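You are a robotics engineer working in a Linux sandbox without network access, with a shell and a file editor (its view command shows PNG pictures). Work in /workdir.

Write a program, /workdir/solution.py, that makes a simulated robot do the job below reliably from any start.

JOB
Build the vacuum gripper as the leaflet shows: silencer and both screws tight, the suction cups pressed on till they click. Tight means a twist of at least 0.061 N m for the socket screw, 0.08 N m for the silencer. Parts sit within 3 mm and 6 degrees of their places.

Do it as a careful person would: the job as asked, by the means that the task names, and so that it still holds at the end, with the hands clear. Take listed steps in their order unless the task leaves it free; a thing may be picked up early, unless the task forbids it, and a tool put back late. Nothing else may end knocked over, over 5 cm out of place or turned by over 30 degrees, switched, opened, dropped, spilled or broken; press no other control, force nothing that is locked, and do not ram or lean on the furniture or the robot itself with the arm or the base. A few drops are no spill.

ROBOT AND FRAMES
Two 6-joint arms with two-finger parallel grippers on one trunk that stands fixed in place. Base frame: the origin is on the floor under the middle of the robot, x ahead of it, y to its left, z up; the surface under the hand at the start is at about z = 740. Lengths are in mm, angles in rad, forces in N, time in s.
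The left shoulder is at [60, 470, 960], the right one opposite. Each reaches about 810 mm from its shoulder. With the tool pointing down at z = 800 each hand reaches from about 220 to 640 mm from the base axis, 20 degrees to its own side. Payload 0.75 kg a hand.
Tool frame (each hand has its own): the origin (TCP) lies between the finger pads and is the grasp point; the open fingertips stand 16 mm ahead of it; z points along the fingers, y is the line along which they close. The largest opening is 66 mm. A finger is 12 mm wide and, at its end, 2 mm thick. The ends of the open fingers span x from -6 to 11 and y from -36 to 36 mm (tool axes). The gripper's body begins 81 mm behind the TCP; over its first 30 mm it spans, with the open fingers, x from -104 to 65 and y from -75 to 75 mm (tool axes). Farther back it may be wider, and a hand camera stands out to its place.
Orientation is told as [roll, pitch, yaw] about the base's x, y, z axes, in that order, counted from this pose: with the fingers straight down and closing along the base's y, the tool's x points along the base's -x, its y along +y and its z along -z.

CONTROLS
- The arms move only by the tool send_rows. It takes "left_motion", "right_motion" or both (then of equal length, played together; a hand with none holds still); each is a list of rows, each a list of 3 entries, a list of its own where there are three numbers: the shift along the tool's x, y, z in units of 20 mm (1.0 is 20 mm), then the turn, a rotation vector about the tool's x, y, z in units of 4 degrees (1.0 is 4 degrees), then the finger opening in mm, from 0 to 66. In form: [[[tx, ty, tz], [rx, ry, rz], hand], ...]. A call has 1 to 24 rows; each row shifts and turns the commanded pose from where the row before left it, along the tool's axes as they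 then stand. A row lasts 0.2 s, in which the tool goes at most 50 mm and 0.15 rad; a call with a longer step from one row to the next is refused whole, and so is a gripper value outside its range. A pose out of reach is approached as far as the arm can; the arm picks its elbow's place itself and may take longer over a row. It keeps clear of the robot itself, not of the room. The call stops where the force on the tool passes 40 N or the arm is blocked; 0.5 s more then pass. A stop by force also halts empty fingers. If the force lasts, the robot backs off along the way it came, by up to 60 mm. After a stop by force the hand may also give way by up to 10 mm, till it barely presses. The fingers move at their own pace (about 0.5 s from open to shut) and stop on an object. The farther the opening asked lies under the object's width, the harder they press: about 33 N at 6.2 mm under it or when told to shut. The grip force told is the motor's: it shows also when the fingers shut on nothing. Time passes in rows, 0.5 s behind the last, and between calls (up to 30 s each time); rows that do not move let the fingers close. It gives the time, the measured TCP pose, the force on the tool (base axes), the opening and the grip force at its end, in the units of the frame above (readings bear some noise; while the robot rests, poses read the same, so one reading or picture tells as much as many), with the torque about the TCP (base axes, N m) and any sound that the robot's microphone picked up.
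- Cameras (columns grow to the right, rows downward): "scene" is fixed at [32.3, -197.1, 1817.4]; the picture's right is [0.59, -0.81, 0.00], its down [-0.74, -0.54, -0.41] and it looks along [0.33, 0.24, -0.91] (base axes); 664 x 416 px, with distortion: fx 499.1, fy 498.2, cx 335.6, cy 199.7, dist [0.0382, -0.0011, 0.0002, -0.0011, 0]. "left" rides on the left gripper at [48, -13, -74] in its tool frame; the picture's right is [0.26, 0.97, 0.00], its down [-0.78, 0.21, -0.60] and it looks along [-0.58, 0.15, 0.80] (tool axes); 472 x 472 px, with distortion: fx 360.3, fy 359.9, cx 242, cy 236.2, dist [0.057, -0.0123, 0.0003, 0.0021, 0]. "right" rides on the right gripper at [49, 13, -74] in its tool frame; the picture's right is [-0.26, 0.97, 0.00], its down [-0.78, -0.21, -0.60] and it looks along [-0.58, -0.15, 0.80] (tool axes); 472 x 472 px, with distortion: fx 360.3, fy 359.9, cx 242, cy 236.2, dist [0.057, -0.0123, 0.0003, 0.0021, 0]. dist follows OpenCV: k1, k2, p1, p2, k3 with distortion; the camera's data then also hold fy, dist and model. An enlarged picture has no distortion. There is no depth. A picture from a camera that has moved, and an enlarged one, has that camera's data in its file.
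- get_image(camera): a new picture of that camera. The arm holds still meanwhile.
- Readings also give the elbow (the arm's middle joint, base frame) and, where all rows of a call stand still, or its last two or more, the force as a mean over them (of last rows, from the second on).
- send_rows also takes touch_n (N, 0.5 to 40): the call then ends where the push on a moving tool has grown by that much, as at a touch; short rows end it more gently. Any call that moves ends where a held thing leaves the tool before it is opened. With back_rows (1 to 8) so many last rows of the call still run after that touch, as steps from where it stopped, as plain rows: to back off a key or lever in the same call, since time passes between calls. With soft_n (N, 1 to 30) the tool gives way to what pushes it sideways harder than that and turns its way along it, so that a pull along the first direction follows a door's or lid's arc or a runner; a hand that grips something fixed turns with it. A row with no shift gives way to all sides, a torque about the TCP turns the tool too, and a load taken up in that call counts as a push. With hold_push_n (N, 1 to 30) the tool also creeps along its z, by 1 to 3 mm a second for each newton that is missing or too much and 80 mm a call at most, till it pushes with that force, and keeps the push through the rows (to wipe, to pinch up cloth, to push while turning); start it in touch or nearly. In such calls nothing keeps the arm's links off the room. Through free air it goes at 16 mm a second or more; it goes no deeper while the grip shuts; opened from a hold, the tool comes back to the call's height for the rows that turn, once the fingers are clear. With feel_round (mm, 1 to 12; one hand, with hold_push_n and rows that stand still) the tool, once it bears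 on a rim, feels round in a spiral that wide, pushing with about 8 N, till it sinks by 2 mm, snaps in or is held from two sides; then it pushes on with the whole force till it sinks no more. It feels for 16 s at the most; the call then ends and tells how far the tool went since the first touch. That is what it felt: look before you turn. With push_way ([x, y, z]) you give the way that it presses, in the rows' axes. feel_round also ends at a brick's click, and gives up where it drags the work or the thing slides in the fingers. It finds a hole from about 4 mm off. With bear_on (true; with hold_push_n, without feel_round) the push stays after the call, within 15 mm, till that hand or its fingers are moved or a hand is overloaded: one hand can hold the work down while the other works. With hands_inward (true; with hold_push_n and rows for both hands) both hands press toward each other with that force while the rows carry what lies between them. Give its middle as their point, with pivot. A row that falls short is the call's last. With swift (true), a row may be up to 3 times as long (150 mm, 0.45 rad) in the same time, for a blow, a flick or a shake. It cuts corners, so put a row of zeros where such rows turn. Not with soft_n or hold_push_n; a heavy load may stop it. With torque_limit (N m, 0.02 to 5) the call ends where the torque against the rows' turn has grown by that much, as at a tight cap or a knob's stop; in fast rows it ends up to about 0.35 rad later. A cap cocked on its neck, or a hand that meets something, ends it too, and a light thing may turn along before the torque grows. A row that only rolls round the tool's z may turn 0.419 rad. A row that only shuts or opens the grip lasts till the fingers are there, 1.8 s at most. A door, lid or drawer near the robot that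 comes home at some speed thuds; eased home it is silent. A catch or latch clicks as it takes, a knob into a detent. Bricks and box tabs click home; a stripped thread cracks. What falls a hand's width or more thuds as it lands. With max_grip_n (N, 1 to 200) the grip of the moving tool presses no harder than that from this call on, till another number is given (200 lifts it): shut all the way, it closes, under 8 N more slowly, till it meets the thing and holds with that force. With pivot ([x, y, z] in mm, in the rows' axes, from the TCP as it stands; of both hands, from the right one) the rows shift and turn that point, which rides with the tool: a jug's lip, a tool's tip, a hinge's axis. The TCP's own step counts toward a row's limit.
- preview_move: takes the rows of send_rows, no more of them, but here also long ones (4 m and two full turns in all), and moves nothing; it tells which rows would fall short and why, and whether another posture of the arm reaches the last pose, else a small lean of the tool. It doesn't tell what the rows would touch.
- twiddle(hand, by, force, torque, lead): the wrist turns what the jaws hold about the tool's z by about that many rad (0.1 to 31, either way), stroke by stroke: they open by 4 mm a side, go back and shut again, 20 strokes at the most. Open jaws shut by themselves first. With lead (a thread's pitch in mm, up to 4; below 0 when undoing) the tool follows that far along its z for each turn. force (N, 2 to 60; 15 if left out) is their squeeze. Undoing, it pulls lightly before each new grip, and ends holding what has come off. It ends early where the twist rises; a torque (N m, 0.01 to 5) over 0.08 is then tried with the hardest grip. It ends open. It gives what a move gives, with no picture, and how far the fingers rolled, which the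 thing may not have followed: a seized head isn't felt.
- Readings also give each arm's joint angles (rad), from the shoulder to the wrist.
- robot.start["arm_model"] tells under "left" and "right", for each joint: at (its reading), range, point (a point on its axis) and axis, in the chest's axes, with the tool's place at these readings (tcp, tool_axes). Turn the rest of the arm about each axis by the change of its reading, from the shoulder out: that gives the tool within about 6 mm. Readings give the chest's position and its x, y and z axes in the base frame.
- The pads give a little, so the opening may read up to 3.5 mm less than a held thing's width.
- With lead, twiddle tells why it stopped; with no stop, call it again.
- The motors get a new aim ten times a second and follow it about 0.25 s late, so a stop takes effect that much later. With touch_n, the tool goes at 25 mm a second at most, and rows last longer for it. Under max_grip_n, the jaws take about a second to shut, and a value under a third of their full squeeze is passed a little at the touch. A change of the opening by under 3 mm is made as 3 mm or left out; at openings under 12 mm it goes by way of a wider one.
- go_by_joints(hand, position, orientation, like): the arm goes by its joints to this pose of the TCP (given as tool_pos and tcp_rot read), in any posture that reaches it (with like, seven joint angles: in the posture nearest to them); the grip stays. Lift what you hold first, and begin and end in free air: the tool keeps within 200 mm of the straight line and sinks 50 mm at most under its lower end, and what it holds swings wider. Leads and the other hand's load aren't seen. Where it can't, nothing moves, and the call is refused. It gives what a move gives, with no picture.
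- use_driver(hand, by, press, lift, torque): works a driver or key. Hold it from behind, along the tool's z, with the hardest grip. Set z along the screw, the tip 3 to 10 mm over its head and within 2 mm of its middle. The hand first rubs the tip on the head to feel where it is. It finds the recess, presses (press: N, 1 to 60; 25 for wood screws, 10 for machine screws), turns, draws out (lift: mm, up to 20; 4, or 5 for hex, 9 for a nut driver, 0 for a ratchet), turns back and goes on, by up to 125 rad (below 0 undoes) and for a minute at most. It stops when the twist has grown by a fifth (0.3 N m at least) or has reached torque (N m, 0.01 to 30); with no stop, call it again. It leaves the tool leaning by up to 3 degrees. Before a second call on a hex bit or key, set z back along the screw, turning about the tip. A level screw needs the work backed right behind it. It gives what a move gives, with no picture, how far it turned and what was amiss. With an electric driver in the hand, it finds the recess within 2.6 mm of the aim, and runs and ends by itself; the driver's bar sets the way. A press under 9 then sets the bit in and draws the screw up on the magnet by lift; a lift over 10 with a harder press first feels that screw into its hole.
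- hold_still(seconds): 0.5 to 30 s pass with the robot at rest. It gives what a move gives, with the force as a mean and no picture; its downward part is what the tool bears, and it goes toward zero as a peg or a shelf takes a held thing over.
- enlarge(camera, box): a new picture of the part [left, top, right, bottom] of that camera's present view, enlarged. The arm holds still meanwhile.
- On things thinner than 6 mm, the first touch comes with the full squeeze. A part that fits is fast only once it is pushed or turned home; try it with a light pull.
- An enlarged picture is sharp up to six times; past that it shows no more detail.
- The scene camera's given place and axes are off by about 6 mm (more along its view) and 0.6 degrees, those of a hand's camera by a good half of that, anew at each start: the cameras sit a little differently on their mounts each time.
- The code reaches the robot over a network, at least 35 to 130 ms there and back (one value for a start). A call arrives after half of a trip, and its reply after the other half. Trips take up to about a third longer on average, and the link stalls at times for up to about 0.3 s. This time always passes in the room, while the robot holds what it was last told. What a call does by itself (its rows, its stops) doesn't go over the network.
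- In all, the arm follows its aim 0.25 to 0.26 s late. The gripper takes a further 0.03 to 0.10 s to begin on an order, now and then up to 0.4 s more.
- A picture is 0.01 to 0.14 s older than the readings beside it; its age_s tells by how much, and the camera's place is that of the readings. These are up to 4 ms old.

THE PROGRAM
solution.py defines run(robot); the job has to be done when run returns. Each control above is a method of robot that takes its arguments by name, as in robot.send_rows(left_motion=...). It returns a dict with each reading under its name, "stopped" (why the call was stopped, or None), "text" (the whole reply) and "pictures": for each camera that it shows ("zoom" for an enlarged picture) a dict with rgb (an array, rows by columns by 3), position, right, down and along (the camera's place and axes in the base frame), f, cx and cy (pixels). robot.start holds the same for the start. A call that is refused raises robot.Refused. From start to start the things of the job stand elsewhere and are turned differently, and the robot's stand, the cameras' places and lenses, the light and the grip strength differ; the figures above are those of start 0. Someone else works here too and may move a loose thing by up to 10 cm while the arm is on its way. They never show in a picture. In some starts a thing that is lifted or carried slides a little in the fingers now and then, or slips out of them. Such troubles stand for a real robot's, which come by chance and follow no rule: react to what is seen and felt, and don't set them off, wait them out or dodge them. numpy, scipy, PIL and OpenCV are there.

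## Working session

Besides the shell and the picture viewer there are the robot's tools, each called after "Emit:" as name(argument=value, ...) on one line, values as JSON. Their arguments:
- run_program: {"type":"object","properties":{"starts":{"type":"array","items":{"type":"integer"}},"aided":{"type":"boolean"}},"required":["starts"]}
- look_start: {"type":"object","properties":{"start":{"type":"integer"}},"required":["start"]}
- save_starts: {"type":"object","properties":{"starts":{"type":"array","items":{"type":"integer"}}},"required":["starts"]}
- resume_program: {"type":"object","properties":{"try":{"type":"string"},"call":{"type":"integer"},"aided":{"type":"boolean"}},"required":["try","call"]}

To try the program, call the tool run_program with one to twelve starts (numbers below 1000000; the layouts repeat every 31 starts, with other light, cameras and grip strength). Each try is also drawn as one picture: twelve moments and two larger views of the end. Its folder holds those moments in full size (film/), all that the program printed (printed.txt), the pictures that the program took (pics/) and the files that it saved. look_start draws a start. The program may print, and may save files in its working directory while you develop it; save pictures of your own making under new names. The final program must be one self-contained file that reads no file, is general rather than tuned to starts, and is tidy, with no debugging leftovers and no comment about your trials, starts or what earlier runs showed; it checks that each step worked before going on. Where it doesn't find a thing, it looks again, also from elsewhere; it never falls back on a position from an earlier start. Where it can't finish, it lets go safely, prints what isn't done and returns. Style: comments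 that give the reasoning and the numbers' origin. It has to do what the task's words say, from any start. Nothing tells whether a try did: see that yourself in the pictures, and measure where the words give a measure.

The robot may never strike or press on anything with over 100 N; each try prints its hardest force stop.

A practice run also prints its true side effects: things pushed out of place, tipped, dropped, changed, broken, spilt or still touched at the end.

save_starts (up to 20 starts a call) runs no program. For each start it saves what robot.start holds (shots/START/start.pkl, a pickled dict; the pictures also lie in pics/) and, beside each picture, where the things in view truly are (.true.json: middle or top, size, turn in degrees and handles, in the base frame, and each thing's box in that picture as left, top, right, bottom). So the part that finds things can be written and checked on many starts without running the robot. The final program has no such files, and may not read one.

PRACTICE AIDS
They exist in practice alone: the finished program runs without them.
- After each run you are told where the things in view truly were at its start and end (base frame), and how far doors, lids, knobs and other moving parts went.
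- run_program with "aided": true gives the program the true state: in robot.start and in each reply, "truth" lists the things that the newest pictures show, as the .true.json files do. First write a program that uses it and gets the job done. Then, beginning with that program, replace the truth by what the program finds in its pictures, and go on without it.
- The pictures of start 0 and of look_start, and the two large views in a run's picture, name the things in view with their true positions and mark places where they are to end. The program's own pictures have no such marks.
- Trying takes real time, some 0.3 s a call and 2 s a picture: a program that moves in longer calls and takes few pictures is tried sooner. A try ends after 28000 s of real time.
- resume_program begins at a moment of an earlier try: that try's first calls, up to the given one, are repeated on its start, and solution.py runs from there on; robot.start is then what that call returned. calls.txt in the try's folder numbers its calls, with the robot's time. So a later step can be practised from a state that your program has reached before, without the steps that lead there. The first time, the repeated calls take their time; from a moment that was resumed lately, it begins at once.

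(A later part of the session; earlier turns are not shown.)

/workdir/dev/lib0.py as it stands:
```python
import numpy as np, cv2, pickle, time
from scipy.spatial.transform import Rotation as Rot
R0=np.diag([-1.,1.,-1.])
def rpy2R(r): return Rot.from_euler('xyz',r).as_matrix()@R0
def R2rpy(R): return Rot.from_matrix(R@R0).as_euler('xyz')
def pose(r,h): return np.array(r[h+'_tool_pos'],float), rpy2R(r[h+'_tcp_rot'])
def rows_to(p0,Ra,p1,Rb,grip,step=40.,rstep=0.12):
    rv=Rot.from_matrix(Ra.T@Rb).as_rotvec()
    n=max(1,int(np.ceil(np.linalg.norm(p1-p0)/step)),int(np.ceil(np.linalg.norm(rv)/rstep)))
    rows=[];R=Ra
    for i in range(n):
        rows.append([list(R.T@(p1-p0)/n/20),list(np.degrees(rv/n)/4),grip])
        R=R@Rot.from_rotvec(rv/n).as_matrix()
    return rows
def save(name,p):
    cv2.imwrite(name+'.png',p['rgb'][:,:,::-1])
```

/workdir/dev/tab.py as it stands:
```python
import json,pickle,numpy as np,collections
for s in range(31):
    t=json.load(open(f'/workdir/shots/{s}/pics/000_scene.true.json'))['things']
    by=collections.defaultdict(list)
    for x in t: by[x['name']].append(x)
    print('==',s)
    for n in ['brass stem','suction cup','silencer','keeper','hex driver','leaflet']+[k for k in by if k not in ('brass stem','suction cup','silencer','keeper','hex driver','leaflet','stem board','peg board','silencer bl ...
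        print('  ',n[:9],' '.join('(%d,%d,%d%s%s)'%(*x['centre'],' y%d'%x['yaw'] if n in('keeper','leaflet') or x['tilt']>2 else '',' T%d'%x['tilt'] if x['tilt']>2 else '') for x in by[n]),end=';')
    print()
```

```bash
cd /workdir/runs/004_start0; ls -R . | head -70; cut -c1-600 printed.txt | head -60; cat calls.txt | cut -c1-200
```

```text
.:
calls.txt
film
film.png
pics
printed.txt
solution.py

./film:
00_0s.png
01_0s.png
02_0s.png
03_8s.png
04_8s.png
05_8s.png
06_8s.png
07_8s.png
08_8s.png
09_8s.png
10_8s.png
11_8s.png

./pics:
000_left.json
000_left.png
000_right.json
000_right.png
000_scene.json
000_scene.png
003_zoom.json
003_zoom.png
006_right.json
006_right.png
007_zoom.json
007_zoom.png
008_zoom.json
008_zoom.png
009_zoom.json
009_zoom.png
010_zoom.json
010_zoom.png
011_zoom.json
011_zoom.png
['stopped', 'text', 'time', 'left_tool_pos', 'left_tcp_rot', 'left_contact_force', 'left_ft_torque', 'left_grip_width', 'left_gripper_force', 'left_joint angles', 'left_elbow', 'right_tool_pos', 'right_tcp_rot', 'right_contact_force', 'right_ft_torque', 'right_grip_width', 'right_gripper_force', 'right_joint angles', 'right_elbow', 'chest position', 'chest axes', 'truth', 'pictures', 'arm_model']
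['Refused', 'start']
[{'name': 'brass stem', 'centre': [553.0, 286.0, 766.0], 'size': [19.0, 19.0, 52.0], 'yaw': -51.0, 'tilt': 0, 'foot_top_z': [740.0, 792.0]}, {'name': 'brass stem', 'centre': [224.0, 187.0, 766.0], 'size': [19.0, 19.0, 52.0], 'yaw': 107.0, 'tilt': 0, 'foot_top_z': [740.0, 792.0]}, {'name': 'brass stem', 'centre': [360.0, 11.0, 766.0], 'size': [19.0, 19.0, 52.0], 'yaw': 155.0, 'tilt': 0, 'foot_top_z': [740.0, 792.0]}, {'name': 'brass stem', 'centre': [336.0, 332.0, 766.0], 'size': [19.0, 19.0, 52.0], 'yaw': -69.0, 'tilt': 0, 'foot_top_z': [740.0, 792.0]}, {'name': 'keeper', 'centre': [440.0, 98.
call 1.792391300201416 []
time: 2.4
left_tool_pos: [301.2, 449.2, 1048.0]
left_tcp_rot: [-0.012, 0.015, -0.005]
left_contact_force: [4.7, -1.1, 2.3]
left_ft_torque: [0.03, 0.09, 0.02]
left_grip_width: 65.9
left_gripper_force: 0.1
left_joint angles: [0.075, -0.375, 0.0, 1.99, 0.014, 1.543, 0.068]
left_elbow: [6.1, 474.0, 1261.2]
right_tool_pos: [338.1, -104.4, 1045.0]
right_tcp_rot: [-0.011, 0.009, 0.0]
right_contact_force: [-1.6, -1.3, -0.9]
right_ft_torque: [0.04, -0.08, 0.0]
right_grip_width: 65.9
right_gripper_force: 0.2
right_joint angles: [0.92, 0.367, 0.0, 1.117, 0.002, 1.672, 0.918]
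right_elbow: [158.9, -339.9, 1219.2]
left joints allow a turn about the tool's z of: [2.967, -2.967]
chest position: [0.0, -0.0, 960.0]
chest axes: [[1.0, 0.0, 0.0], [0.0, 1.0, 0.0], [0.0, 0.0, 1.0]]
call 1.6398811340332031 []
time: 4.7
left_tool_pos: [301.2, 450.6, 1047.6]
left_tcp_rot: [-0.012, 0.016, -0.002]
left_contact_force: [4.1, -1.3, 1.9]
left_ft_torque: [0.05, 0.09, 0.02]
left_grip_width: 65.9
left_gripper_force: 0.0
left_joint angles: [0.068, -0.375, 0.0, 1.991, 0.014, 1.541, 0.065]
left_elbow: [5.0, 473.9, 1261.0]
right_tool_pos: [305.1, -450.3, 1046.8]
right_tcp_rot: [0.009, 0.002, 0.004]
right_contact_force: [4.5, 0.8, 1.2]
right_ft_torque: [-0.02, -0.18, 0.01]
right_grip_width: 65.9
right_gripper_force: 0.0
right_joint angles: [0.073, -0.372, 0.0, 1.991, 0.009, 1.524, 0.068]
right_elbow: [6.0, -474.1, 1261.1]
right joints allow a turn about the tool's z of: [2.967, -2.967]
chest position: [0.0, -0.0, 960.0]
chest axes: [[1.0, 0.0, 0.0], [0.0, 1.0, 0.0], [0.0, 0.0, 1.0]]
1.0303332805633545 1.85 times; it has an f, cx and cy of its own {'position': array([  32.3, -197.1, 1817.4]), 'right': array([ 0.5906, -0.807 ,  0.    ]), 'down': array([-0.7367, -0.5392, -0.4081]), 'along': array([ 0.3293,  0.241 , -0.9129]), 'f': 922.9, 'cx': 153.7, 'cy': 340.3, 'age_s': 0.096, 'rgb': (415, 664, 3)}
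call 2.0451576709747314 []
time: 7.8
left_tool_pos: [300.9, 451.1, 1047.5]
left_tcp_rot: [-0.012, 0.016, -0.002]
left_contact_force: [1.8, -0.5, 1.1]
left_ft_torque: [0.06, 0.06, 0.05]
left_grip_width: 65.9
left_gripper_force: 0.1
left_joint angles: [0.066, -0.377, 0.0, 1.993, 0.014, 1.541, 0.063]
left_elbow: [5.0, 473.9, 1261.0]
right_tool_pos: [394.1, -24.8, 982.1]
right_tcp_rot: [-0.002, -0.45, -0.002]
right_contact_force: [-3.4, -8.2, -2.1]
right_ft_torque: [0.12, -0.04, 0.09]
1 2.4 s send_rows
2 4.7 s send_rows
3 4.8 s enlarge
4 7.8 s send_rows
5 7.8 s get_image
6 7.9 s enlarge
7 7.9 s enlarge
8 8.0 s enlarge
9 8.1 s enlarge
10 8.1 s enlarge
```

```bash
cd /workdir; cat > dev/m.py <<'E'
import sys,cv2,numpy as np,os
# usage: m.py cols scale files...
cols=int(sys.argv[1]);sc=float(sys.argv[2]);fs=sys.argv[3:]
ims=[cv2.imread(f) for f in fs]
ims=[cv2.resize(i,None,fx=sc,fy=sc,interpolation=cv2.INTER_CUBIC if sc>1 else cv2.INTER_AREA) for i in ims]
H=max(i.shape[0] for i in ims);W=max(i.shape[1] for i in ims)
n=(len(ims)+cols-1)//cols
m=np.zeros((H*n,W*cols,3),np.uint8)
for k,i in enumerate(ims):
    cv2.putText(i,os.path.basename(fs[k])[:-4],(4,14),0,0.45,(0,255,255),1)
    m[k//cols*H:k//cols*H+i.shape[0],k%cols*W:k%cols*W+i.shape[1]]=i
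cv2.imwrite('/workdir/tmp/m.png',m)
E
cd runs/004_start0/pics; python3 - <<'E'
import cv2,numpy as np
a=[cv2.imread(f'{i:03d}_zoom.png') for i in (7,8,9,10)]
m=np.vstack([np.hstack(a[:2]),np.hstack(a[2:])])[::-1,::-1]
cv2.imwrite('/workdir/tmp/m.png',cv2.resize(m,None,fx=1.3,fy=1.3,interpolation=cv2.INTER_CUBIC))
E
```

```text
(no output)
```

View /workdir/tmp/m.png

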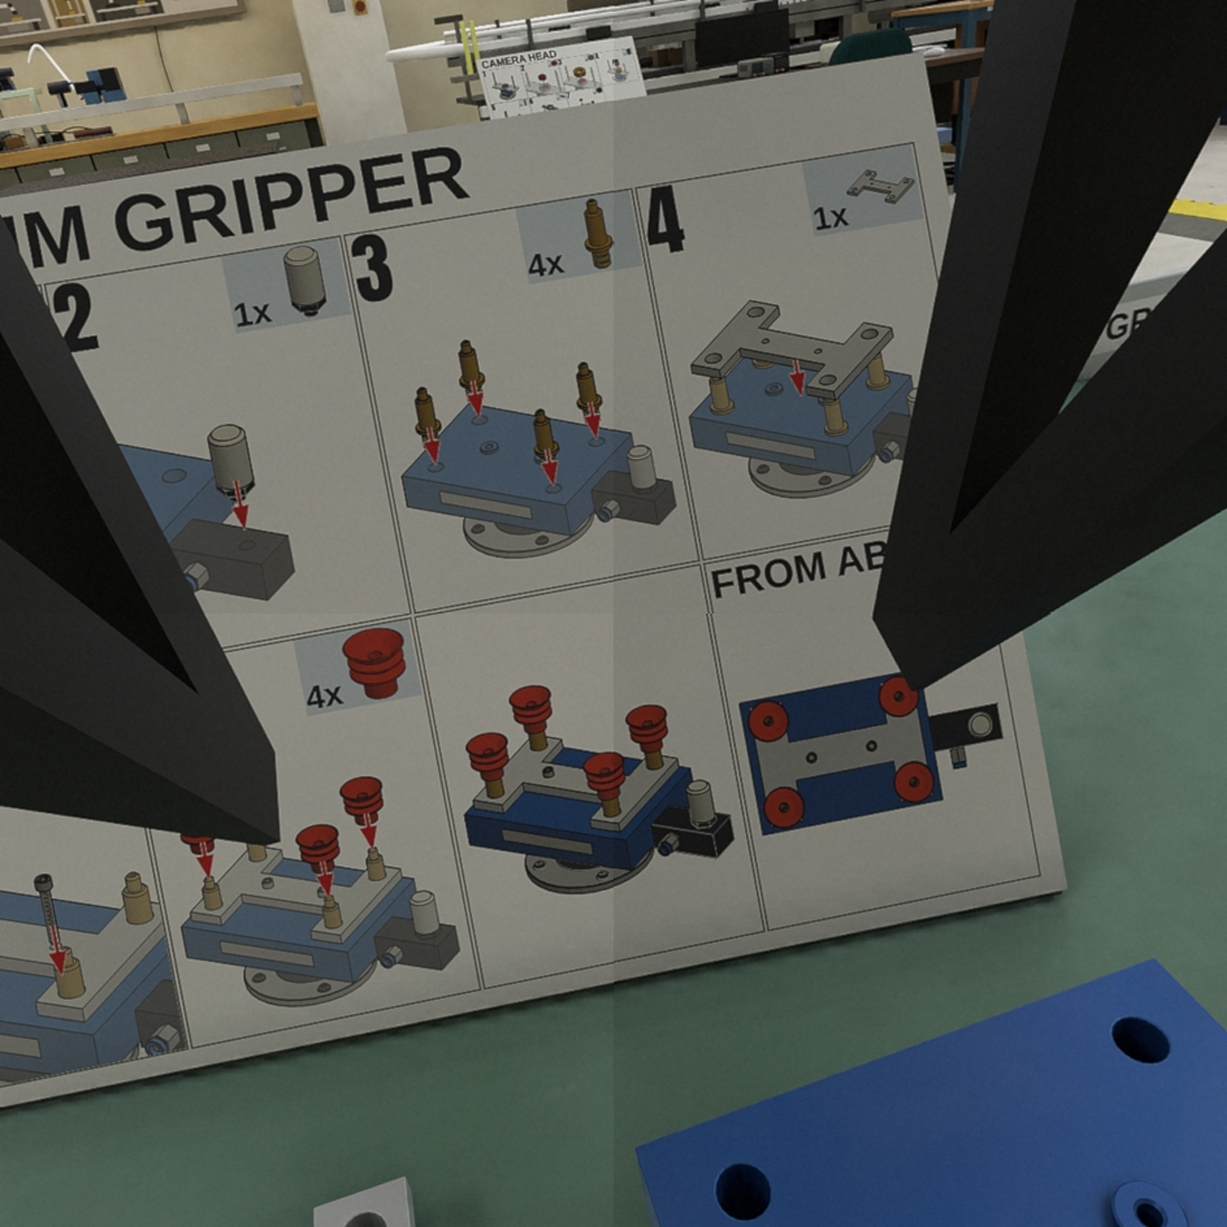

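```bash
cd /workdir; cat shots/*/pics/*.true.json | python3 -c "
import sys,re,collections
s=sys.stdin.read()
print(collections.Counter(re.findall(r'\"name\": \"([^\"]*)\", \"centre\": \[[^\]]*\], \"size\": (\[[^\]]*\])',s)))
print(collections.Counter(re.findall(r'\"(\w+)\":',s)))"
grep -o '{"name": "socket screw[^}]*}' shots/1/pics/000_scene.true.json; grep -o '{"name": "keeper rest[^}]*}' shots/2/pics/000_scene.true.json
cat >> dev/lib0.py <<'E'
class Dev:
    def __init__(s,robot): s.robot=robot; s.r=robot.start; s.log=[]
    def mv(s,h,p,rpy,g=66,**kw):
        p0,Ra=pose(s.r,h)
        Rb=rpy2R(rpy) if len(np.shape(rpy))==1 else rpy
        rows=rows_to(p0,Ra,np.array(p,float),Rb,g)
        for i in range(0,len(rows),24):
            s.r=s.robot.send_rows(**{h+'_motion':rows[i:i+24]},**kw)
        print('mv',h,np.round(p,1),'->',s.r[h+'_tool_pos'],s.r[h+'_tcp_rot'],s.r[h+'_contact_force'],s.r['stopped'])
    def pic(s,name,cam,box=None):
        z=s.robot.enlarge(camera=cam,box=[int(v) for v in box]) if box is not None else s.robot.get_image(camera=cam)
        p=z['pictures']['zoom' if box is not None else cam]
        save(name,p)
        pickle.dump(dict(pic=p,cam=cam,box=box,r={k:v for k,v in s.r.items() if k!='pictures'},truth=z.get('truth')),open(name+'.pkl','wb'))
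        return p
def proj(p,X):
    d=np.asarray(X,float)-p['position']; z=d@p['along']
    return np.array([p['cx']+p['f']*(d@p['right'])/z,p['cy']+p['f']*(d@p['down'])/z])
E
cat dev/lib0.py > solution.py; cat >> solution.py <<'E'
def run(robot):
    d=Dev(robot)
    d.mv('right',[300,-450,1050],[0,0,0])
    d.mv('left',[400,150,960],[0,-0.4,0])
    d.pic('leaf','left',[0,0,472,472])
    d.pic('leaf1','left',[120,20,356,256])
    d.pic('leaf2','left',[120,200,356,436])
    # stem side view
    d.mv('left',[500,286,790],[0,-0.7,0])
    d.pic('stem','left',[0,0,472,472]); d.pic('stem_z','left',[100,100,372,372])
    d.mv('left',[440,150,900],[0,0,0])
    d.mv('left',[430,98,830],[0,0,-0.3])
    d.pic('keeper','left',[0,0,472,472])
    d.mv('left',[300,300,1000],[0,0,0])
    d.mv('right',[380,-90,900],[0,0,0.3])
    d.pic('body','right',[0,0,472,472])
    d.mv('right',[290,-110,830],[0,-0.6,0.3])
    d.pic('body_side','right',[0,0,472,472])
    d.mv('right',[300,-300,900],[0,-0.6,0])
    d.mv('right',[420,-370,800],[0,-0.6,0.1])
    d.pic('screws','right',[0,0,472,472]);d.pic('screws_z','right',[100,100,372,372])
    d.mv('right',[300,-400,900],[0,-0.6,0])
    d.mv('right',[290,-470,785],[0,-0.6,0.1])
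    d.pic('cup','right',[0,0,472,472]);d.pic('cup_z','right',[100,50,372,322])
    d.mv('right',[250,-300,900],[0,-0.6,0.6])
    d.mv('right',[220,-20,850],[0,-0.6,1.2])
    d.mv('right',[230,5,790],[0,-0.7,1.3])
    d.pic('sil','right',[0,0,472,472]);d.pic('sil_z','right',[100,50,372,322])
    d.mv('right',[220,-20,900],[0,-0.6,1.2])
E
```

```text
Counter({('suction cup', '[31.0, 31.0, 28.0]'): 369, ('brass stem', '[19.0, 19.0, 52.0]'): 360, ('socket screw', '[8.0, 8.0, 38.0]'): 159, ('keeper', '[130.0, 94.0, 8.0]'): 93, ('silencer', '[19.0, 20.0, 41.0]'): 90, ('silencer block', '[44.0, 44.0, 14.0]'): 87, ('hex driver', '[28.0, 32.0, 125.0]'): 78, ('stem board', '[200.0, 60.0, 22.0]'): 75, ('peg board', '[120.0, 120.0, 15.0]'): 75, ('screw block', '[130.0, 60.0, 30.0]'): 36, ('keeper rest', '[114.0, 44.0, 12.0]'): 30, ('leaflet', '[420.0, 193.0, 265.0]'): 15})
Counter({'name': 1467, 'centre': 1467, 'size': 1467, 'yaw': 1467, 'tilt': 1467, 'foot_top_z': 1467, 'box': 891, 'time_s': 93, 'things': 93})
{"name": "socket screw", "centre": [475.0, -109.0, 763.0], "size": [8.0, 8.0, 38.0], "yaw": -93.0, "tilt": 0, "foot_top_z": [744.0, 782.0], "box": [435, 255, 440, 263]}
{"name": "socket screw", "centre": [474.0, -142.0, 763.0], "size": [8.0, 8.0, 38.0], "yaw": -93.0, "tilt": 0, "foot_top_z": [744.0, 782.0], "box": [451, 264, 456, 272]}
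{"name": "keeper rest", "centre": [466.0, 175.0, 746.0], "size": [114.0, 44.0, 12.0], "yaw": -92.0, "tilt": 0, "foot_top_z": [740.0, 752.0], "box": [304, 161, 322, 179]}
```

Emit:
run_program(starts=[0], aided=true)

```text
start 0: the program ran to its end; ended at 28 s after 30 calls; force stops 0; side effects: none; picture: runs/005_start0/film.png
truly, at the start (base frame, mm): brass stem middle [553.0, 286.0, 766.0], turned -51.0 degrees; brass stem middle [224.0, 187.0, 766.0], turned 107.0 degrees; brass stem middle [360.0, 11.0, 766.0], turned 155.0 degrees; brass stem middle [336.0, 332.0, 766.0], turned -69.0 degrees; keeper middle [440.0, 98.0, 756.0], turned -90.0 degrees; suction cup middle [299.0, 21.0, 754.0], turned -154.0 degrees; suction cup middle [307.0, -134.0, 754.0], turned 48.0 degrees; suction cup middle [328.0, -470.0, 754.0], turned -114.0 degrees; silencer middle [245.0, 46.0, 761.0], turned -133.0 degrees; silencer block middle [270.0, -200.0, 747.0], turned -90.0 degrees; stem board middle [310.0, 170.0, 751.0], turned -90.0 degrees; leaflet middle [638.0, -12.0, 873.0], turned -98.0 degrees; peg board middle [310.0, -360.0, 747.0], turned -90.0 degrees; hex driver middle [479.0, -428.0, 807.0], turned -91.0 degrees; screw block middle [480.0, -389.0, 755.0], turned -91.0 degrees
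truly, at the end (base frame, mm): brass stem middle [553.0, 286.0, 766.0], turned -51.0 degrees; brass stem middle [224.0, 187.0, 766.0], turned 107.0 degrees; brass stem middle [360.0, 11.0, 766.0], turned 155.0 degrees; brass stem middle [336.0, 332.0, 766.0], turned -69.0 degrees; keeper middle [440.0, 98.0, 756.0], turned -90.0 degrees; suction cup middle [299.0, 21.0, 754.0], turned -154.0 degrees; suction cup middle [307.0, -134.0, 754.0], turned 48.0 degrees; suction cup middle [328.0, -470.0, 754.0], turned -114.0 degrees; silencer middle [245.0, 46.0, 761.0], turned -133.0 degrees; silencer block middle [270.0, -200.0, 747.0], turned -90.0 degrees; stem board middle [310.0, 170.0, 751.0], turned -90.0 degrees; keeper rest middle [440.0, 98.0, 746.0], turned -90.0 degrees; peg board middle [310.0, -360.0, 747.0], turned -90.0 degrees; leaflet middle [638.0, -12.0, 873.0], turned -98.0 degrees
mv right [ 300 -450 1050] -> [303.6, -447.4, 1048.1] [0.014, 0.004, 0.007] [5.1, 0.3, 2.3] None
mv left [400 150 960] -> [396.1, 146.3, 967.8] [-0.019, -0.398, 0.007] [0.4, -1.5, 2.2] None
mv left [500 286 790] -> [505.2, 287.9, 791.6] [-0.004, -0.707, 0.014] [0.5, -0.3, 0.4] None
mv left [440 150 900] -> [436.8, 156.1, 891.4] [0.012, 0.0, -0.011] [-5.5, 4.6, -0.5] None
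mv left [430  98 830] -> [428.5, 96.8, 832.3] [0.005, 0.009, -0.292] [-5.4, 5.1, 1.5] None
mv left [ 300  300 1000] -> [307.2, 295.4, 991.1] [-0.002, 0.007, -0.012] [4.5, -2.8, 0.6] None
mv right [380 -90 900] -> [380.9, -96.0, 900.2] [-0.009, -0.006, 0.297] [-4.9, -6.9, -1.0] None
mv right [ 290 -110  830] -> [292.6, -108.2, 823.8] [-0.026, -0.592, 0.302] [1.2, 3.9, -1.8] None
mv right [ 300 -300  900] -> [300.7, -296.3, 899.0] [0.021, -0.602, 0.01] [2.6, 2.6, -2.1] None
mv right [ 420 -370  800] -> [413.8, -372.8, 805.0] [0.016, -0.604, 0.072] [-2.8, -0.9, 2.1] None
mv right [ 300 -400  900] -> [307.9, -401.9, 896.5] [-0.007, -0.598, 0.021] [4.4, 1.9, -2.2] None
mv right [ 290 -470  785] -> [301.1, -431.7, 851.5] [0.011, -0.614, 0.032] [-0.1, 1.4, -0.3] None
mv right [ 250 -300  900] -> [242.2, -307.4, 887.7] [-0.009, -0.567, 0.608] [2.5, 1.2, -3.8] None
mv right [220 -20 850] -> [222.1, -18.0, 860.1] [-0.017, -0.611, 1.214] [-1.2, -4.8, 1.3] None
mv right [230   5 790] -> [222.5, -8.5, 831.6] [-0.009, -0.634, 1.251] [-2.2, -3.7, 2.5] None
mv right [220 -20 900] -> [220.5, -20.8, 881.2] [0.007, -0.576, 1.196] [-1.1, -0.4, -3.2] None
```

```bash
cd /workdir/runs/005_start0; python3 ../../dev/m.py 4 1 leaf.png leaf1.png leaf2.png keeper.png stem.png stem_z.png body.png body_side.png screws.png screws_z.png cup.png sil.png
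```

```text
(no output)
```

View /workdir/tmp/m.png

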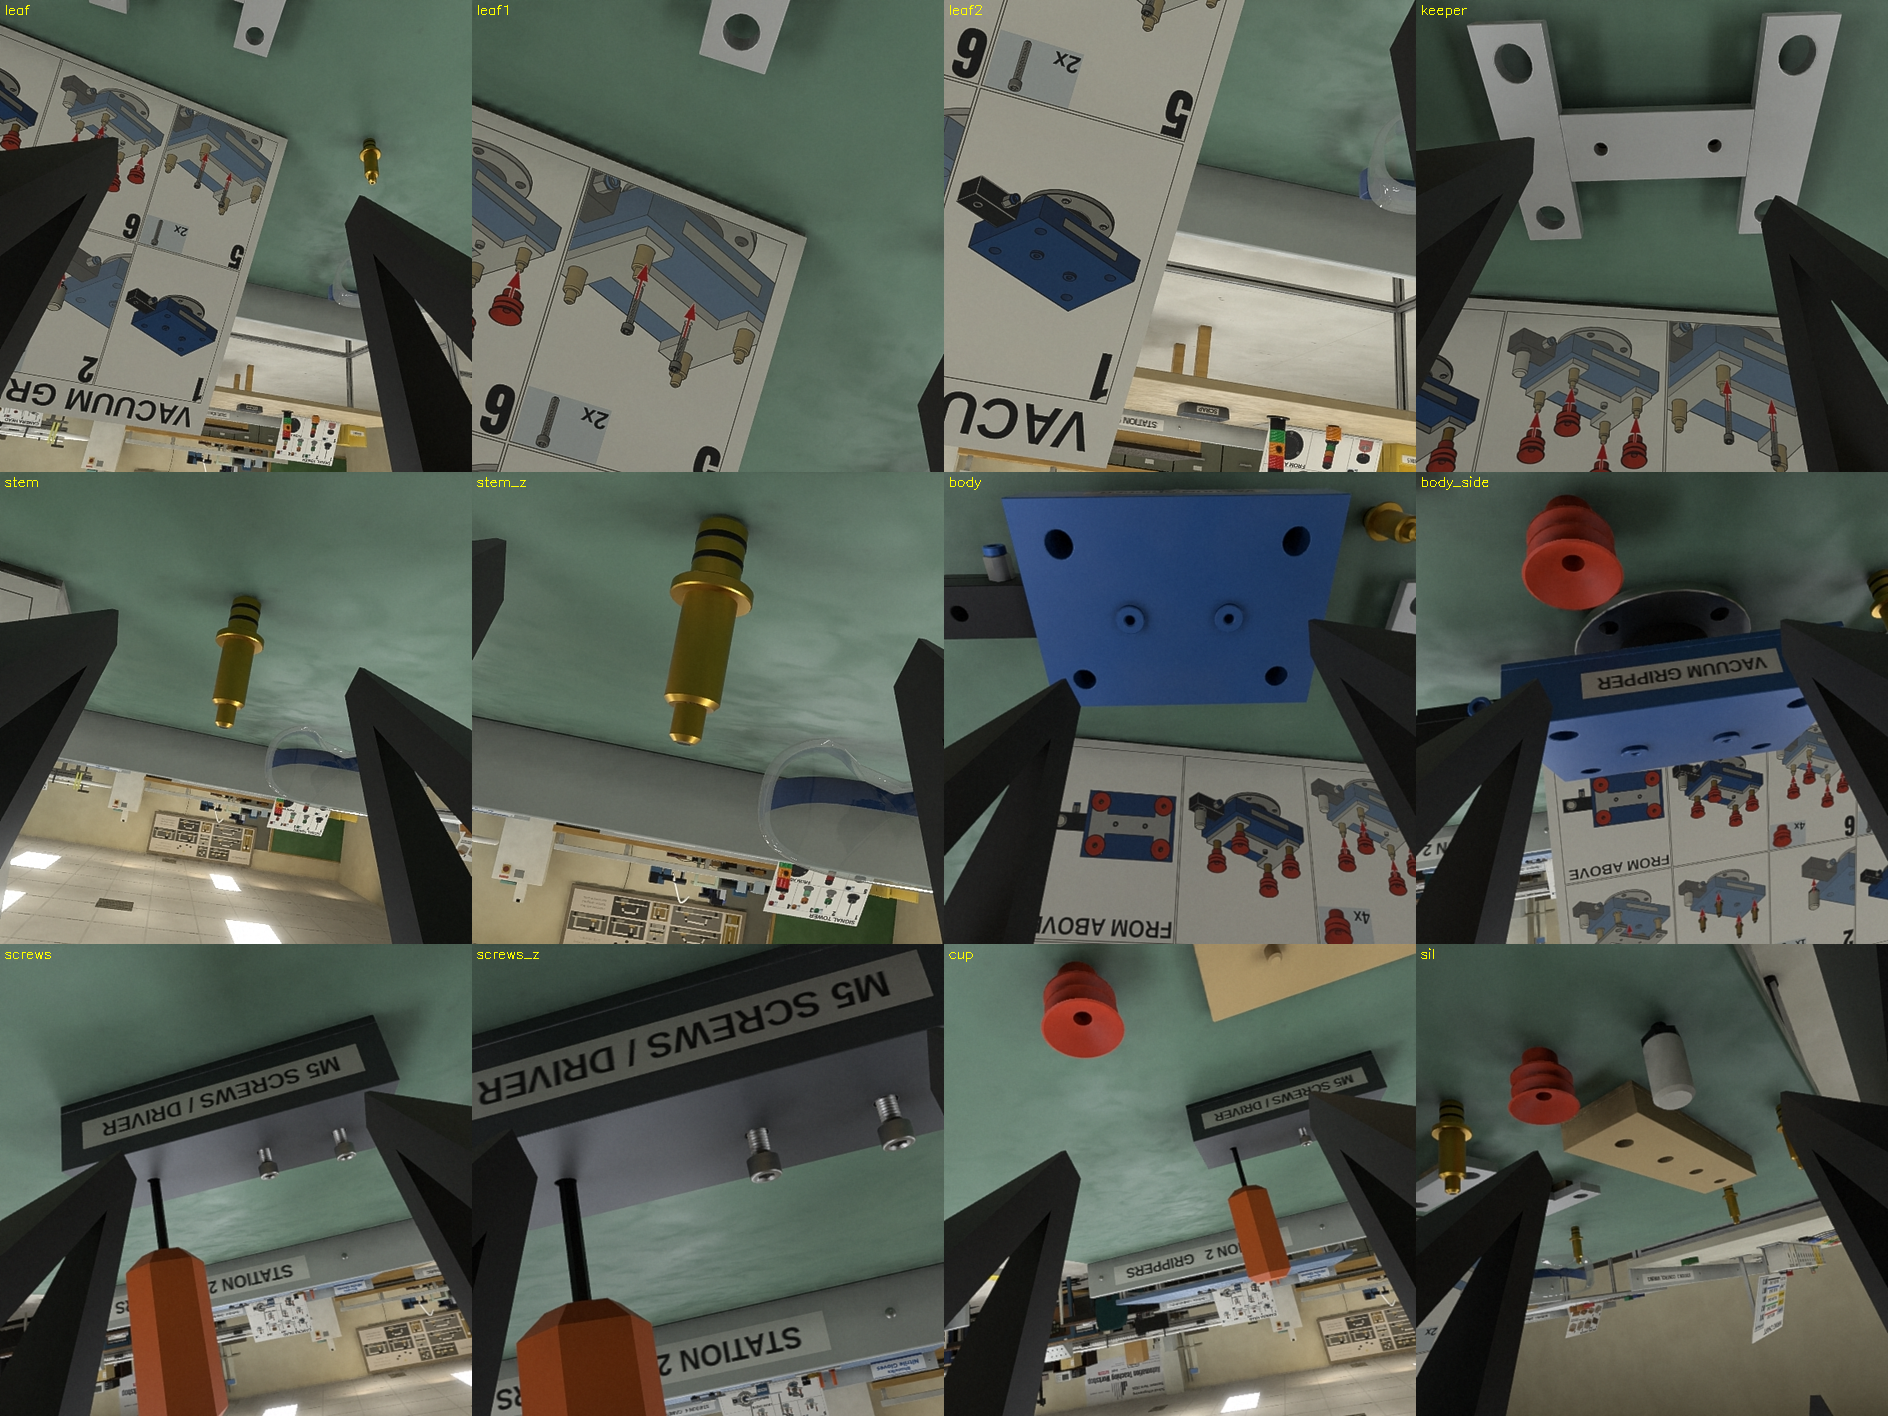

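```bash
cd /workdir; cat dev/lib0.py > solution.py; cat >> solution.py <<'E'
def run(robot):
    d=Dev(robot)
    d.mv('left',[300,400,1050],[0,0,0])
    d.mv('right',[400,-100,880],[0,0,0.3])
    def s(rows,tag='',**kw):
        r=d.r=robot.send_rows(right_motion=rows,**kw)
        print(tag,r['time'],r['right_tool_pos'],r['right_tcp_rot'],r['right_joint angles'],r['right_contact_force'],r['right_ft_torque'])
    Z=[[0,0,0],[0,0,0],66]
    for i in range(4): s([Z],'zero')
    for i in range(3):
        r=robot.hold_still(seconds=3); print('hold',r['time'],r['right_tool_pos'],r['right_tcp_rot'],r['right_joint angles'],r['right_contact_force'])
    for i in range(12): s([[[-0.05,0,0],[0,0,0],66]],'x+1')
    for i in range(12): s([[[0.05,0,0],[0,0,0],66]],'x-1')
    for i in range(8): s([[[0,0,-0.1],[0,0,0],66]],'z+2')
    for i in range(8): s([[[0,0,0.1],[0,0,0],66]],'z-2')
    for i in range(3):
        r=robot.hold_still(seconds=3); print('hold',r['time'],r['right_tool_pos'],r['right_tcp_rot'],r['right_joint angles'],r['right_contact_force'])
    print(robot.preview_move(right_motion=[Z])['text'])
    print(robot.preview_move(right_motion=[[[-15,0,0],[0,0,0],66]]))
E
```

```text
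(no output)
```

Emit:
run_program(starts=[0], aided=true)

```text
start 0: the program ran to its end; ended at 59 s after 54 calls; force stops 0; side effects: none; picture: runs/006_start0/film.png
truly, at the start (base frame, mm): brass stem middle [553.0, 286.0, 766.0], turned -51.0 degrees; brass stem middle [224.0, 187.0, 766.0], turned 107.0 degrees; brass stem middle [360.0, 11.0, 766.0], turned 155.0 degrees; brass stem middle [336.0, 332.0, 766.0], turned -69.0 degrees; keeper middle [440.0, 98.0, 756.0], turned -90.0 degrees; suction cup middle [299.0, 21.0, 754.0], turned -154.0 degrees; suction cup middle [307.0, -134.0, 754.0], turned 48.0 degrees; suction cup middle [328.0, -470.0, 754.0], turned -114.0 degrees; silencer middle [245.0, 46.0, 761.0], turned -133.0 degrees; silencer block middle [270.0, -200.0, 747.0], turned -90.0 degrees; stem board middle [310.0, 170.0, 751.0], turned -90.0 degrees; leaflet middle [638.0, -12.0, 873.0], turned -98.0 degrees; peg board middle [310.0, -360.0, 747.0], turned -90.0 degrees; hex driver middle [479.0, -428.0, 807.0], turned -91.0 degrees; screw block middle [480.0, -389.0, 755.0], turned -91.0 degrees
truly, at the end (base frame, mm): brass stem middle [553.0, 286.0, 766.0], turned -51.0 degrees; brass stem middle [224.0, 187.0, 766.0], turned 107.0 degrees; brass stem middle [360.0, 11.0, 766.0], turned 155.0 degrees; brass stem middle [336.0, 332.0, 766.0], turned -69.0 degrees; keeper middle [440.0, 98.0, 756.0], turned -90.0 degrees; suction cup middle [299.0, 21.0, 754.0], turned -154.0 degrees; suction cup middle [307.0, -134.0, 754.0], turned 48.0 degrees; silencer middle [245.0, 46.0, 761.0], turned -133.0 degrees; silencer block middle [270.0, -200.0, 747.0], turned -90.0 degrees; leaflet middle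 [638.0, -12.0, 873.0], turned -98.0 degrees; peg board middle [310.0, -360.0, 747.0], turned -90.0 degrees; stem board middle [310.0, 170.0, 751.0], turned -90.0 degrees; screw block middle [480.0, -389.0, 755.0], turned -91.0 degrees; hex driver middle [479.0, -428.0, 807.0], turned -91.0 degrees
.1, 0.7, 0.1]
every row is in reach
{'stopped': None, 'text': 'right hand would fall short: row 1 (row 1: the arm is stretched; short by 199.0 mm and 0.0 rad; no clear posture reaches the last pose from here)', 'right hand would fall short': 'row 1 (row 1: the arm is stretched; short by 199.0 mm and 0.0 rad; no clear posture reaches the last pose from here)', 'truth': [{'name': 'brass stem', 'centre': [553.0, 286.0, 766.0], 'size': [19.0, 19.0, 52.0], 'yaw': -51.0, 'tilt': 0, 'foot_top_z': [740.0, 792.0]}, {'name': 'brass stem', 'centre': [224.0, 187.0, 766.0], 'size': [19.0, 19.0, 52.0], 'yaw': 107.0, 'tilt': 0, 'foot_top_z': [740.0, 792.0]}, {'name': 'brass stem', 'centre': [360.0, 11.0, 766.0], 'size': [19.0, 19.0, 52.0], 'yaw': 155.0, 'tilt': 0, 'foot_top_z': [740.0, 792.0]}, {'name': 'brass stem', 'centre': [336.0, 332.0, 766.0], 'size': [19.0, 19.0, 52.0], 'yaw': -69.0, 'tilt': 0, 'foot_top_z': [740.0, 792.0]}, {'name': 'keeper', 'centre': [440.0, 98.0, 756.0], 'size': [130.0, 94.0, 8.0], 'yaw': -90.0, 'tilt': 0, 'foot_top_z': [752.0, 760.0]}, {'name': 'suction cup', 'centre': [299.0, 21.0, 754.0], 'size': [31.0, 31.0, 28.0], 'yaw': -154.0, 'tilt': 0, 'foot_top_z': [740.0, 768.0]}, {'name': 'suction cup', 'centre': [307.0, -134.0, 754.0], 'size': [31.0, 31.0, 28.0], 'yaw': 48.0, 'tilt': 0, 'foot_top_z': [740.0, 768.0]}, {'name': 'suction cup', 'centre': [328.0, -470.0, 754.0], 'size': [31.0, 31.0, 28.0], 'yaw': -114.0, 'tilt': 0, 'foot_top_z': [740.0, 768.0]}, {'name': 'silencer',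 'centre': [245.0, 46.0, 761.0], 'size': [19.0, 20.0, 41.0], 'yaw': -133.0, 'tilt': 0, 'foot_top_z': [740.0, 781.0]}, {'name': 'silencer block', 'centre': [270.0, -200.0, 747.0], 'size': [44.0, 44.0, 14.0], 'yaw': -90.0, 'tilt': 0, 'foot_top_z': [740.0, 754.0]}, {'name': 'leaflet', 'centre': [638.0, -12.0, 873.0], 'size': [420.0, 193.0, 265.0], 'yaw': -98.0, 'tilt': 0, 'foot_top_z': [740.0, 1005.0]}, {'name': 'peg board', 'centre': [310.0, -360.0, 747.0], 'size': [120.0, 120.0, 15.0], 'yaw': -90.0, 'tilt': 0, 'foot_top_z': [740.0, 755.0]}, {'name': 'stem board', 'centre': [310.0, 170.0, 751.0], 'size': [200.0, 60.0, 22.0], 'yaw': -90.0, 'tilt': 0, 'foot_top_z': [740.0, 762.0]}, {'name': 'screw block', 'centre': [480.0, -389.0, 755.0], 'size': [130.0, 60.0, 30.0], 'yaw': -91.0, 'tilt': 0, 'foot_top_z': [740.0, 770.0]}, {'name': 'hex driver', 'centre': [479.0, -428.0, 807.0], 'size': [28.0, 32.0, 125.0], 'yaw': -91.0, 'tilt': 1, 'foot_top_z': [744.0, 869.0]}], 'pictures': {}}
```

```bash
cd /workdir; head -c 5000 $(ls -d runs/*|tail -1)/printed.txt
```

```text
mv left [ 300  400 1050] -> [300.0, 399.8, 1047.6] [-0.005, 0.015, -0.003] [4.5, -2.0, 2.2] None
mv right [ 400 -100  880] -> [399.2, -98.0, 888.9] [0.007, -0.011, 0.297] [0.7, 1.8, 1.8] None
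zero 4.5 [399.4, -97.9, 888.0] [0.007, -0.012, 0.297] [0.831, 0.583, 0.0, 1.293, 0.002, 1.253, 0.532] [1.2, 0.4, 2.3] [-0.16, 0.12, -0.02]
zero 5.3 [399.3, -98.0, 887.7] [0.007, -0.011, 0.297] [0.831, 0.583, 0.0, 1.293, 0.002, 1.253, 0.532] [1.8, 2.0, 1.2] [-0.12, 0.13, -0.03]
zero 6.0 [399.3, -98.2, 887.6] [0.007, -0.011, 0.297] [0.831, 0.583, 0.0, 1.293, 0.002, 1.253, 0.532] [0.9, 0.9, 2.4] [-0.09, 0.09, 0.04]
zero 6.8 [399.3, -98.3, 887.3] [0.007, -0.011, 0.297] [0.831, 0.583, 0.0, 1.295, 0.002, 1.253, 0.532] [0.7, 0.5, 2.0] [-0.11, 0.08, -0.02]
hold 10.3 [399.1, -98.8, 886.2] [0.005, -0.009, 0.297] [0.831, 0.585, 0.0, 1.297, 0.002, 1.251, 0.532] [0.4, 0.3, 1.5]
hold 13.9 [399.0, -99.3, 885.3] [0.005, -0.007, 0.297] [0.829, 0.585, 0.0, 1.299, 0.002, 1.251, 0.532] [-0.7, -0.7, 1.3]
hold 17.4 [399.0, -99.3, 885.0] [0.004, -0.005, 0.297] [0.829, 0.586, 0.0, 1.299, 0.002, 1.25, 0.532] [0.0, -0.9, 1.5]
x+1 18.2 [399.0, -99.4, 883.6] [0.004, -0.005, 0.297] [0.829, 0.588, 0.0, 1.299, 0.002, 1.25, 0.532] [-4.7, -5.5, -0.7] [0.04, -0.02, -0.03]
x+1 19.0 [399.6, -98.7, 883.5] [0.004, -0.005, 0.297] [0.829, 0.592, 0.0, 1.293, 0.002, 1.251, 0.532] [-5.2, -6.0, -1.2] [0.15, -0.11, -0.01]
x+1 19.7 [401.5, -98.2, 883.5] [0.004, -0.005, 0.297] [0.827, 0.595, 0.0, 1.286, 0.002, 1.253, 0.529] [-5.3, -6.4, -1.0] [0.1, -0.09, 0.04]
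x+1 20.5 [402.7, -98.3, 884.3] [0.004, -0.005, 0.297] [0.826, 0.599, 0.0, 1.276, 0.002, 1.26, 0.527] [-5.3, -5.5, -0.8] [0.11, -0.13, -0.03]
x+1 21.3 [403.5, -97.3, 883.9] [0.004, -0.005, 0.297] [0.826, 0.604, 0.0, 1.269, 0.002, 1.264, 0.527] [-6.3, -4.6, 0.0] [0.12, -0.08, -0.05]
x+1 22.0 [405.0, -97.5, 883.2] [0.004, -0.005, 0.297] [0.824, 0.607, 0.0, 1.265, 0.002, 1.264, 0.525] [-5.2, -5.9, -0.5] [0.13, -0.1, 0.0]
x+1 22.8 [406.0, -97.1, 883.7] [0.004, -0.005, 0.297] [0.822, 0.611, 0.0, 1.258, 0.002, 1.267, 0.524] [-6.5, -5.6, -0.4] [0.16, -0.1, 0.01]
x+1 23.6 [406.8, -96.7, 884.2] [0.004, -0.005, 0.297] [0.822, 0.613, 0.0, 1.251, 0.002, 1.271, 0.524] [-6.6, -6.5, -1.3] [0.18, -0.07, 0.04]
x+1 24.3 [408.0, -96.4, 884.1] [0.004, -0.005, 0.297] [0.82, 0.618, 0.0, 1.246, 0.002, 1.272, 0.522] [-6.0, -6.5, -0.3] [0.12, -0.1, -0.03]
x+1 25.1 [408.7, -95.7, 883.4] [0.004, -0.005, 0.297] [0.82, 0.621, 0.0, 1.241, 0.002, 1.274, 0.522] [-5.9, -6.2, -1.0] [0.12, -0.08, -0.02]
x+1 25.8 [409.4, -95.3, 883.8] [0.004, -0.005, 0.297] [0.819, 0.625, 0.0, 1.234, 0.002, 1.278, 0.52] [-5.8, -6.2, -0.8] [0.12, -0.09, -0.01]
x+1 26.6 [409.6, -95.2, 883.9] [0.004, -0.005, 0.297] [0.819, 0.625, 0.0, 1.234, 0.002, 1.278, 0.52] [-5.5, -6.0, -0.4] [0.12, -0.07, -0.05]
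x-1 27.4 [409.8, -95.2, 884.0] [0.004, -0.005, 0.297] [0.819, 0.625, 0.0, 1.232, 0.002, 1.278, 0.52] [-5.7, -4.3, -0.3] [0.09, -0.07, -0.04]
x-1 28.1 [409.8, -95.2, 883.9] [0.004, -0.005, 0.297] [0.819, 0.625, 0.0, 1.232, 0.002, 1.278, 0.52] [0.1, 0.4, 0.9] [0.02, 0.05, 0.0]
x-1 28.9 [409.7, -95.3, 883.7] [0.004, -0.005, 0.297] [0.819, 0.625, 0.0, 1.232, 0.002, 1.278, 0.52] [2.0, 2.6, 1.7] [-0.03, 0.06, -0.02]
x-1 29.7 [409.5, -96.0, 882.7] [0.002, -0.003, 0.297] [0.819, 0.625, 0.0, 1.236, 0.002, 1.278, 0.52] [2.0, 3.1, 1.9] [-0.13, 0.11, -0.02]
x-1 30.4 [408.5, -96.9, 881.1] [0.0, 0.002, 0.297] [0.819, 0.625, 0.0, 1.243, 0.002, 1.276, 0.52] [3.9, 2.8, 0.8] [-0.09, 0.11, -0.01]
x-1 31.2 [407.6, -97.5, 879.6] [-0.001, 0.003, 0.297] [0.82, 0.625, 0.0, 1.248, 0.002, 1.272, 0.522] [3.7, 3.3, 1.3] [-0.13, 0.09, 0.02]
x-1 31.9 [407.5, -97.5, 879.4] [-0.001, 0.003, 0.297] [0.82, 0.625, 0.0, 1.248, 0.002, 1.272, 0.522] [3.4, 3.4, 2.1] [-0.11, 0.08, 0.03]
x-1 32.7 [406.0, -98.5, 876.9] [-0.003, 0.009, 0.297] [0.82, 0.625, 0.0, 1.257, 0.002, 1.269, 0.522] [4.4, 2.7, -0.2] [-0.13, 0.1, -0.01]
x-1 33.5 [404.1, -99.3, 874.5] [-0.007, 0.012, 0.297] [0.822, 0.625, 0.0, 1.265, 0.002, 1.265, 0.525] [4.7, 5.0, 1.2] [-0.14, 0.12, -0.02]
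x-1 34.2 [402.8, -100.5, 872.8] [-0.009, 0.016, 0.297] [0.822, 0.625, 0.0, 1.272, 0.002, 1.264, 0.525] [5.1, 4.7, 0.2] [-0.12, 0.07, 0.02]
x-1 35.0 [402.1, -100.1, 871.8] [-0.009, 0.016, 0.297] [0.824, 0.625, 0.0, 1.276, 0.002, 1.26, 0.527] [5.0, 4.5, -0.3] [-0.13, 0.15, 0.07]
x-1 35.8 [401.6, -100.6, 871.3] [-0.009, 0.018, 0.297] [0.824, 0.625, 0.0, 1.279, 0.002, 1.258, 0.527] [5.2, 5.5, 0.4] [-0.11, 0.12, 0.01]
z+2 36.5 [401.1, -101.0, 870.8] [-0.01, 0.019, 0.296] [0.824, 0.623, 0.0, 1.281, 0.002, 1.258, 0.527] [5.4, 5.5, -0.5] [0.01, 0.04, -0.02]
z+2 37.3 [401.1, -100.9, 870.9] [-0.01, 0.019, 0.296] [0.824, 0.623, 0.0, 1.281, 0.002, 1.26, 0.527] [2.1, 3.0, -2.7] [0.15, -0.12, -0.03]
z+2 38.1 [400.1, -101.7, 871.2] [-0.014, 0.024, 0.297] [0.826, 0.623, 0.0, 1.281, 0.002, 1.265, 0.527] [1.0, 2.4, -3.2] [0.13, -0.12, 0.02]
z+2 38.8 [399.6, -102.4, 871.5] [-0.016, 0.028, 0.297] [0.826, 0.623, 0.0, 1.281, 0.002, 1.271, 0.527] [1.4, 2.0, -3.0] [0.11, -0.13,
```

```bash
cd /workdir
cat > dev/kin.py <<'E'
import numpy as np
from scipy.spatial.transform import Rotation as Rot
SIDE={'left':1.,'right':-1.}
L1,A1,L2,L3=305.85,0.196,300.,199.7
R0=np.diag([-1.,1.,-1.])
def rz(a): c,s=np.cos(a),np.sin(a); return np.array([[c,-s,0],[s,c,0],[0,0,1.]])
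def ry(a): c,s=np.cos(a),np.sin(a); return np.array([[c,0,s],[0,1.,0],[-s,0,c]])
def rpy2R(r): return Rot.from_euler('xyz',r).as_matrix()@R0
def R2rpy(R): return Rot.from_matrix(R@R0).as_euler('xyz')
def shoulder(h): return np.array([60.,470*SIDE[h],960.])
def fk(h,q,frames=False):
    m=-SIDE[h]
    Ra=rz(m*q[0]); S=shoulder(h)
    E=S+Ra@ry(q[1]+A1)[:,2]*L1
    Rb=Ra@ry(q[1]+q[2]); W=E+Rb[:,2]*L2
    Rc=Rb@rz(m*q[3]); Rd=Rc@ry(q[4]); R=Rd@rz(m*q[5])
    p=W+R[:,2]*L3
    if frames: return p,R,np.array([S,S,E,W,W,W]),np.array([[0,0,m],Ra[:,1],Ra[:,1],m*Rb[:,2],Rc[:,1],m*R[:,2]])
    return p,R
def jac(h,q):
    p,R,P,A=fk(h,q,True)
    return np.vstack([np.cross(A,p-P).T,A.T])
def ik(h,p,R):
    m=-SIDE[h]
    W=p-R[:,2]*L3-shoulder(h)
    a=np.arctan2(W[1],W[0]); r=np.hypot(W[0],W[1]); d=np.hypot(r,W[2])
    if d>L1+L2-0.01: return None
    up=np.arctan2(r,W[2])
    t1=up-np.arccos((L1*L1+d*d-L2*L2)/(2*L1*d)); t2=up+np.arccos((L2*L2+d*d-L1*L1)/(2*L2*d))
    M=(rz(a)@ry(t2)).T@R
    q4=np.arccos(np.clip(M[2,2],-1,1)); q3=np.arctan2(M[1,2],M[0,2]); q5=np.arctan2(M[2,1],-M[2,0])
    return np.array([m*a,t1-A1,t2-t1+A1,m*q3,q4,m*q5])
def q6(r,h): return np.delete(np.array(r[h+'_joint angles'],float),2)
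E
python3 - <<'E'
import sys; sys.path.insert(0,'dev')
from kin import *
import pickle
np.set_printoptions(precision=4,suppress=True,linewidth=200)
for s in (0,3,14):
    d=pickle.load(open(f'shots/{s}/start.pkl','rb'))
    for h in SIDE:
        q=q6(d,h); p,R=fk(h,q)
        print(p-d[h+'_tool_pos'],R2rpy(R)-d[h+'_tcp_rot'], ik(h,np.array(d[h+'_tool_pos']),rpy2R(d[h+'_tcp_rot']))-q)
E
cat dev/lib0.py dev/kin.py > solution.py; cat >> solution.py <<'E'
def run(robot):
    h='right'
    r=robot.start
    cp,cR=pose(r,h); log=[]
    def go(qs,tag):
        nonlocal cp,cR
        rows=[]
        for q in qs:
            p,R=fk(h,q); rows+=rows_to(cp,cR,p,R,66); cp,cR=p,R
        r=robot.send_rows(right_motion=rows)
        log.append(dict(tag=tag,qc=np.array(qs[-1]),n=len(rows),r={k:v for k,v in r.items() if k not in('pictures','truth','text')}))
    p,R=pose(r,'left'); robot.send_rows(left_motion=rows_to(p,R,np.array([300,400,1050.]),R,66))
    for k,(P,rpy) in enumerate([([400,-100,880],[0,0,0.3]),([360,-470,900],[0,0,0]),([400,10,880],[0,0,0.5])]):
        q=ik(h,np.array(P,float),rpy2R(rpy)); go([q],(k,'go'))
        step=np.array([1,1,-1,1,1,1.])*0.006
        for sg,n in ((1,8),(-1,14),(1,12)):
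            for i in range(n):
                q=q+sg*step; go([q],(k,sg))
    pickle.dump(log,open('log.pkl','wb'))
E
```

```text
[0.087  0.0427 0.279 ] [-0.0019  0.0015 -0.0003] [ 0.0014  0.0005  0.0003 -0.0023  0.0001  0.0013]
[-0.0349 -0.1332 -0.2292] [0.0003 0.0011 0.002 ] [ 0.0006  0.0003 -0.0012 -0.0011  0.0005  0.0024]
[-0.7443 -0.4681  0.3539] [-0.0002  0.0012 -0.0023] [-0.0012 -0.0008  0.0027 -0.0011 -0.0023  0.0008]
[ 0.0929 -0.316   0.3339] [-0.     -0.0006  0.0002] [ 0.0007  0.0002  0.0008  0.     -0.0004  0.0009]
[-0.17   -0.3143 -0.1063] [-0.0004 -0.0008 -0.002 ] [-0.0009 -0.     -0.0003  0.0004  0.0011  0.001 ]
[-0.3953  0.2943 -0.2832] [0.0013 0.0021 0.0003] [-0.0001 -0.0001 -0.0009  0.0007 -0.0014  0.0001]
```

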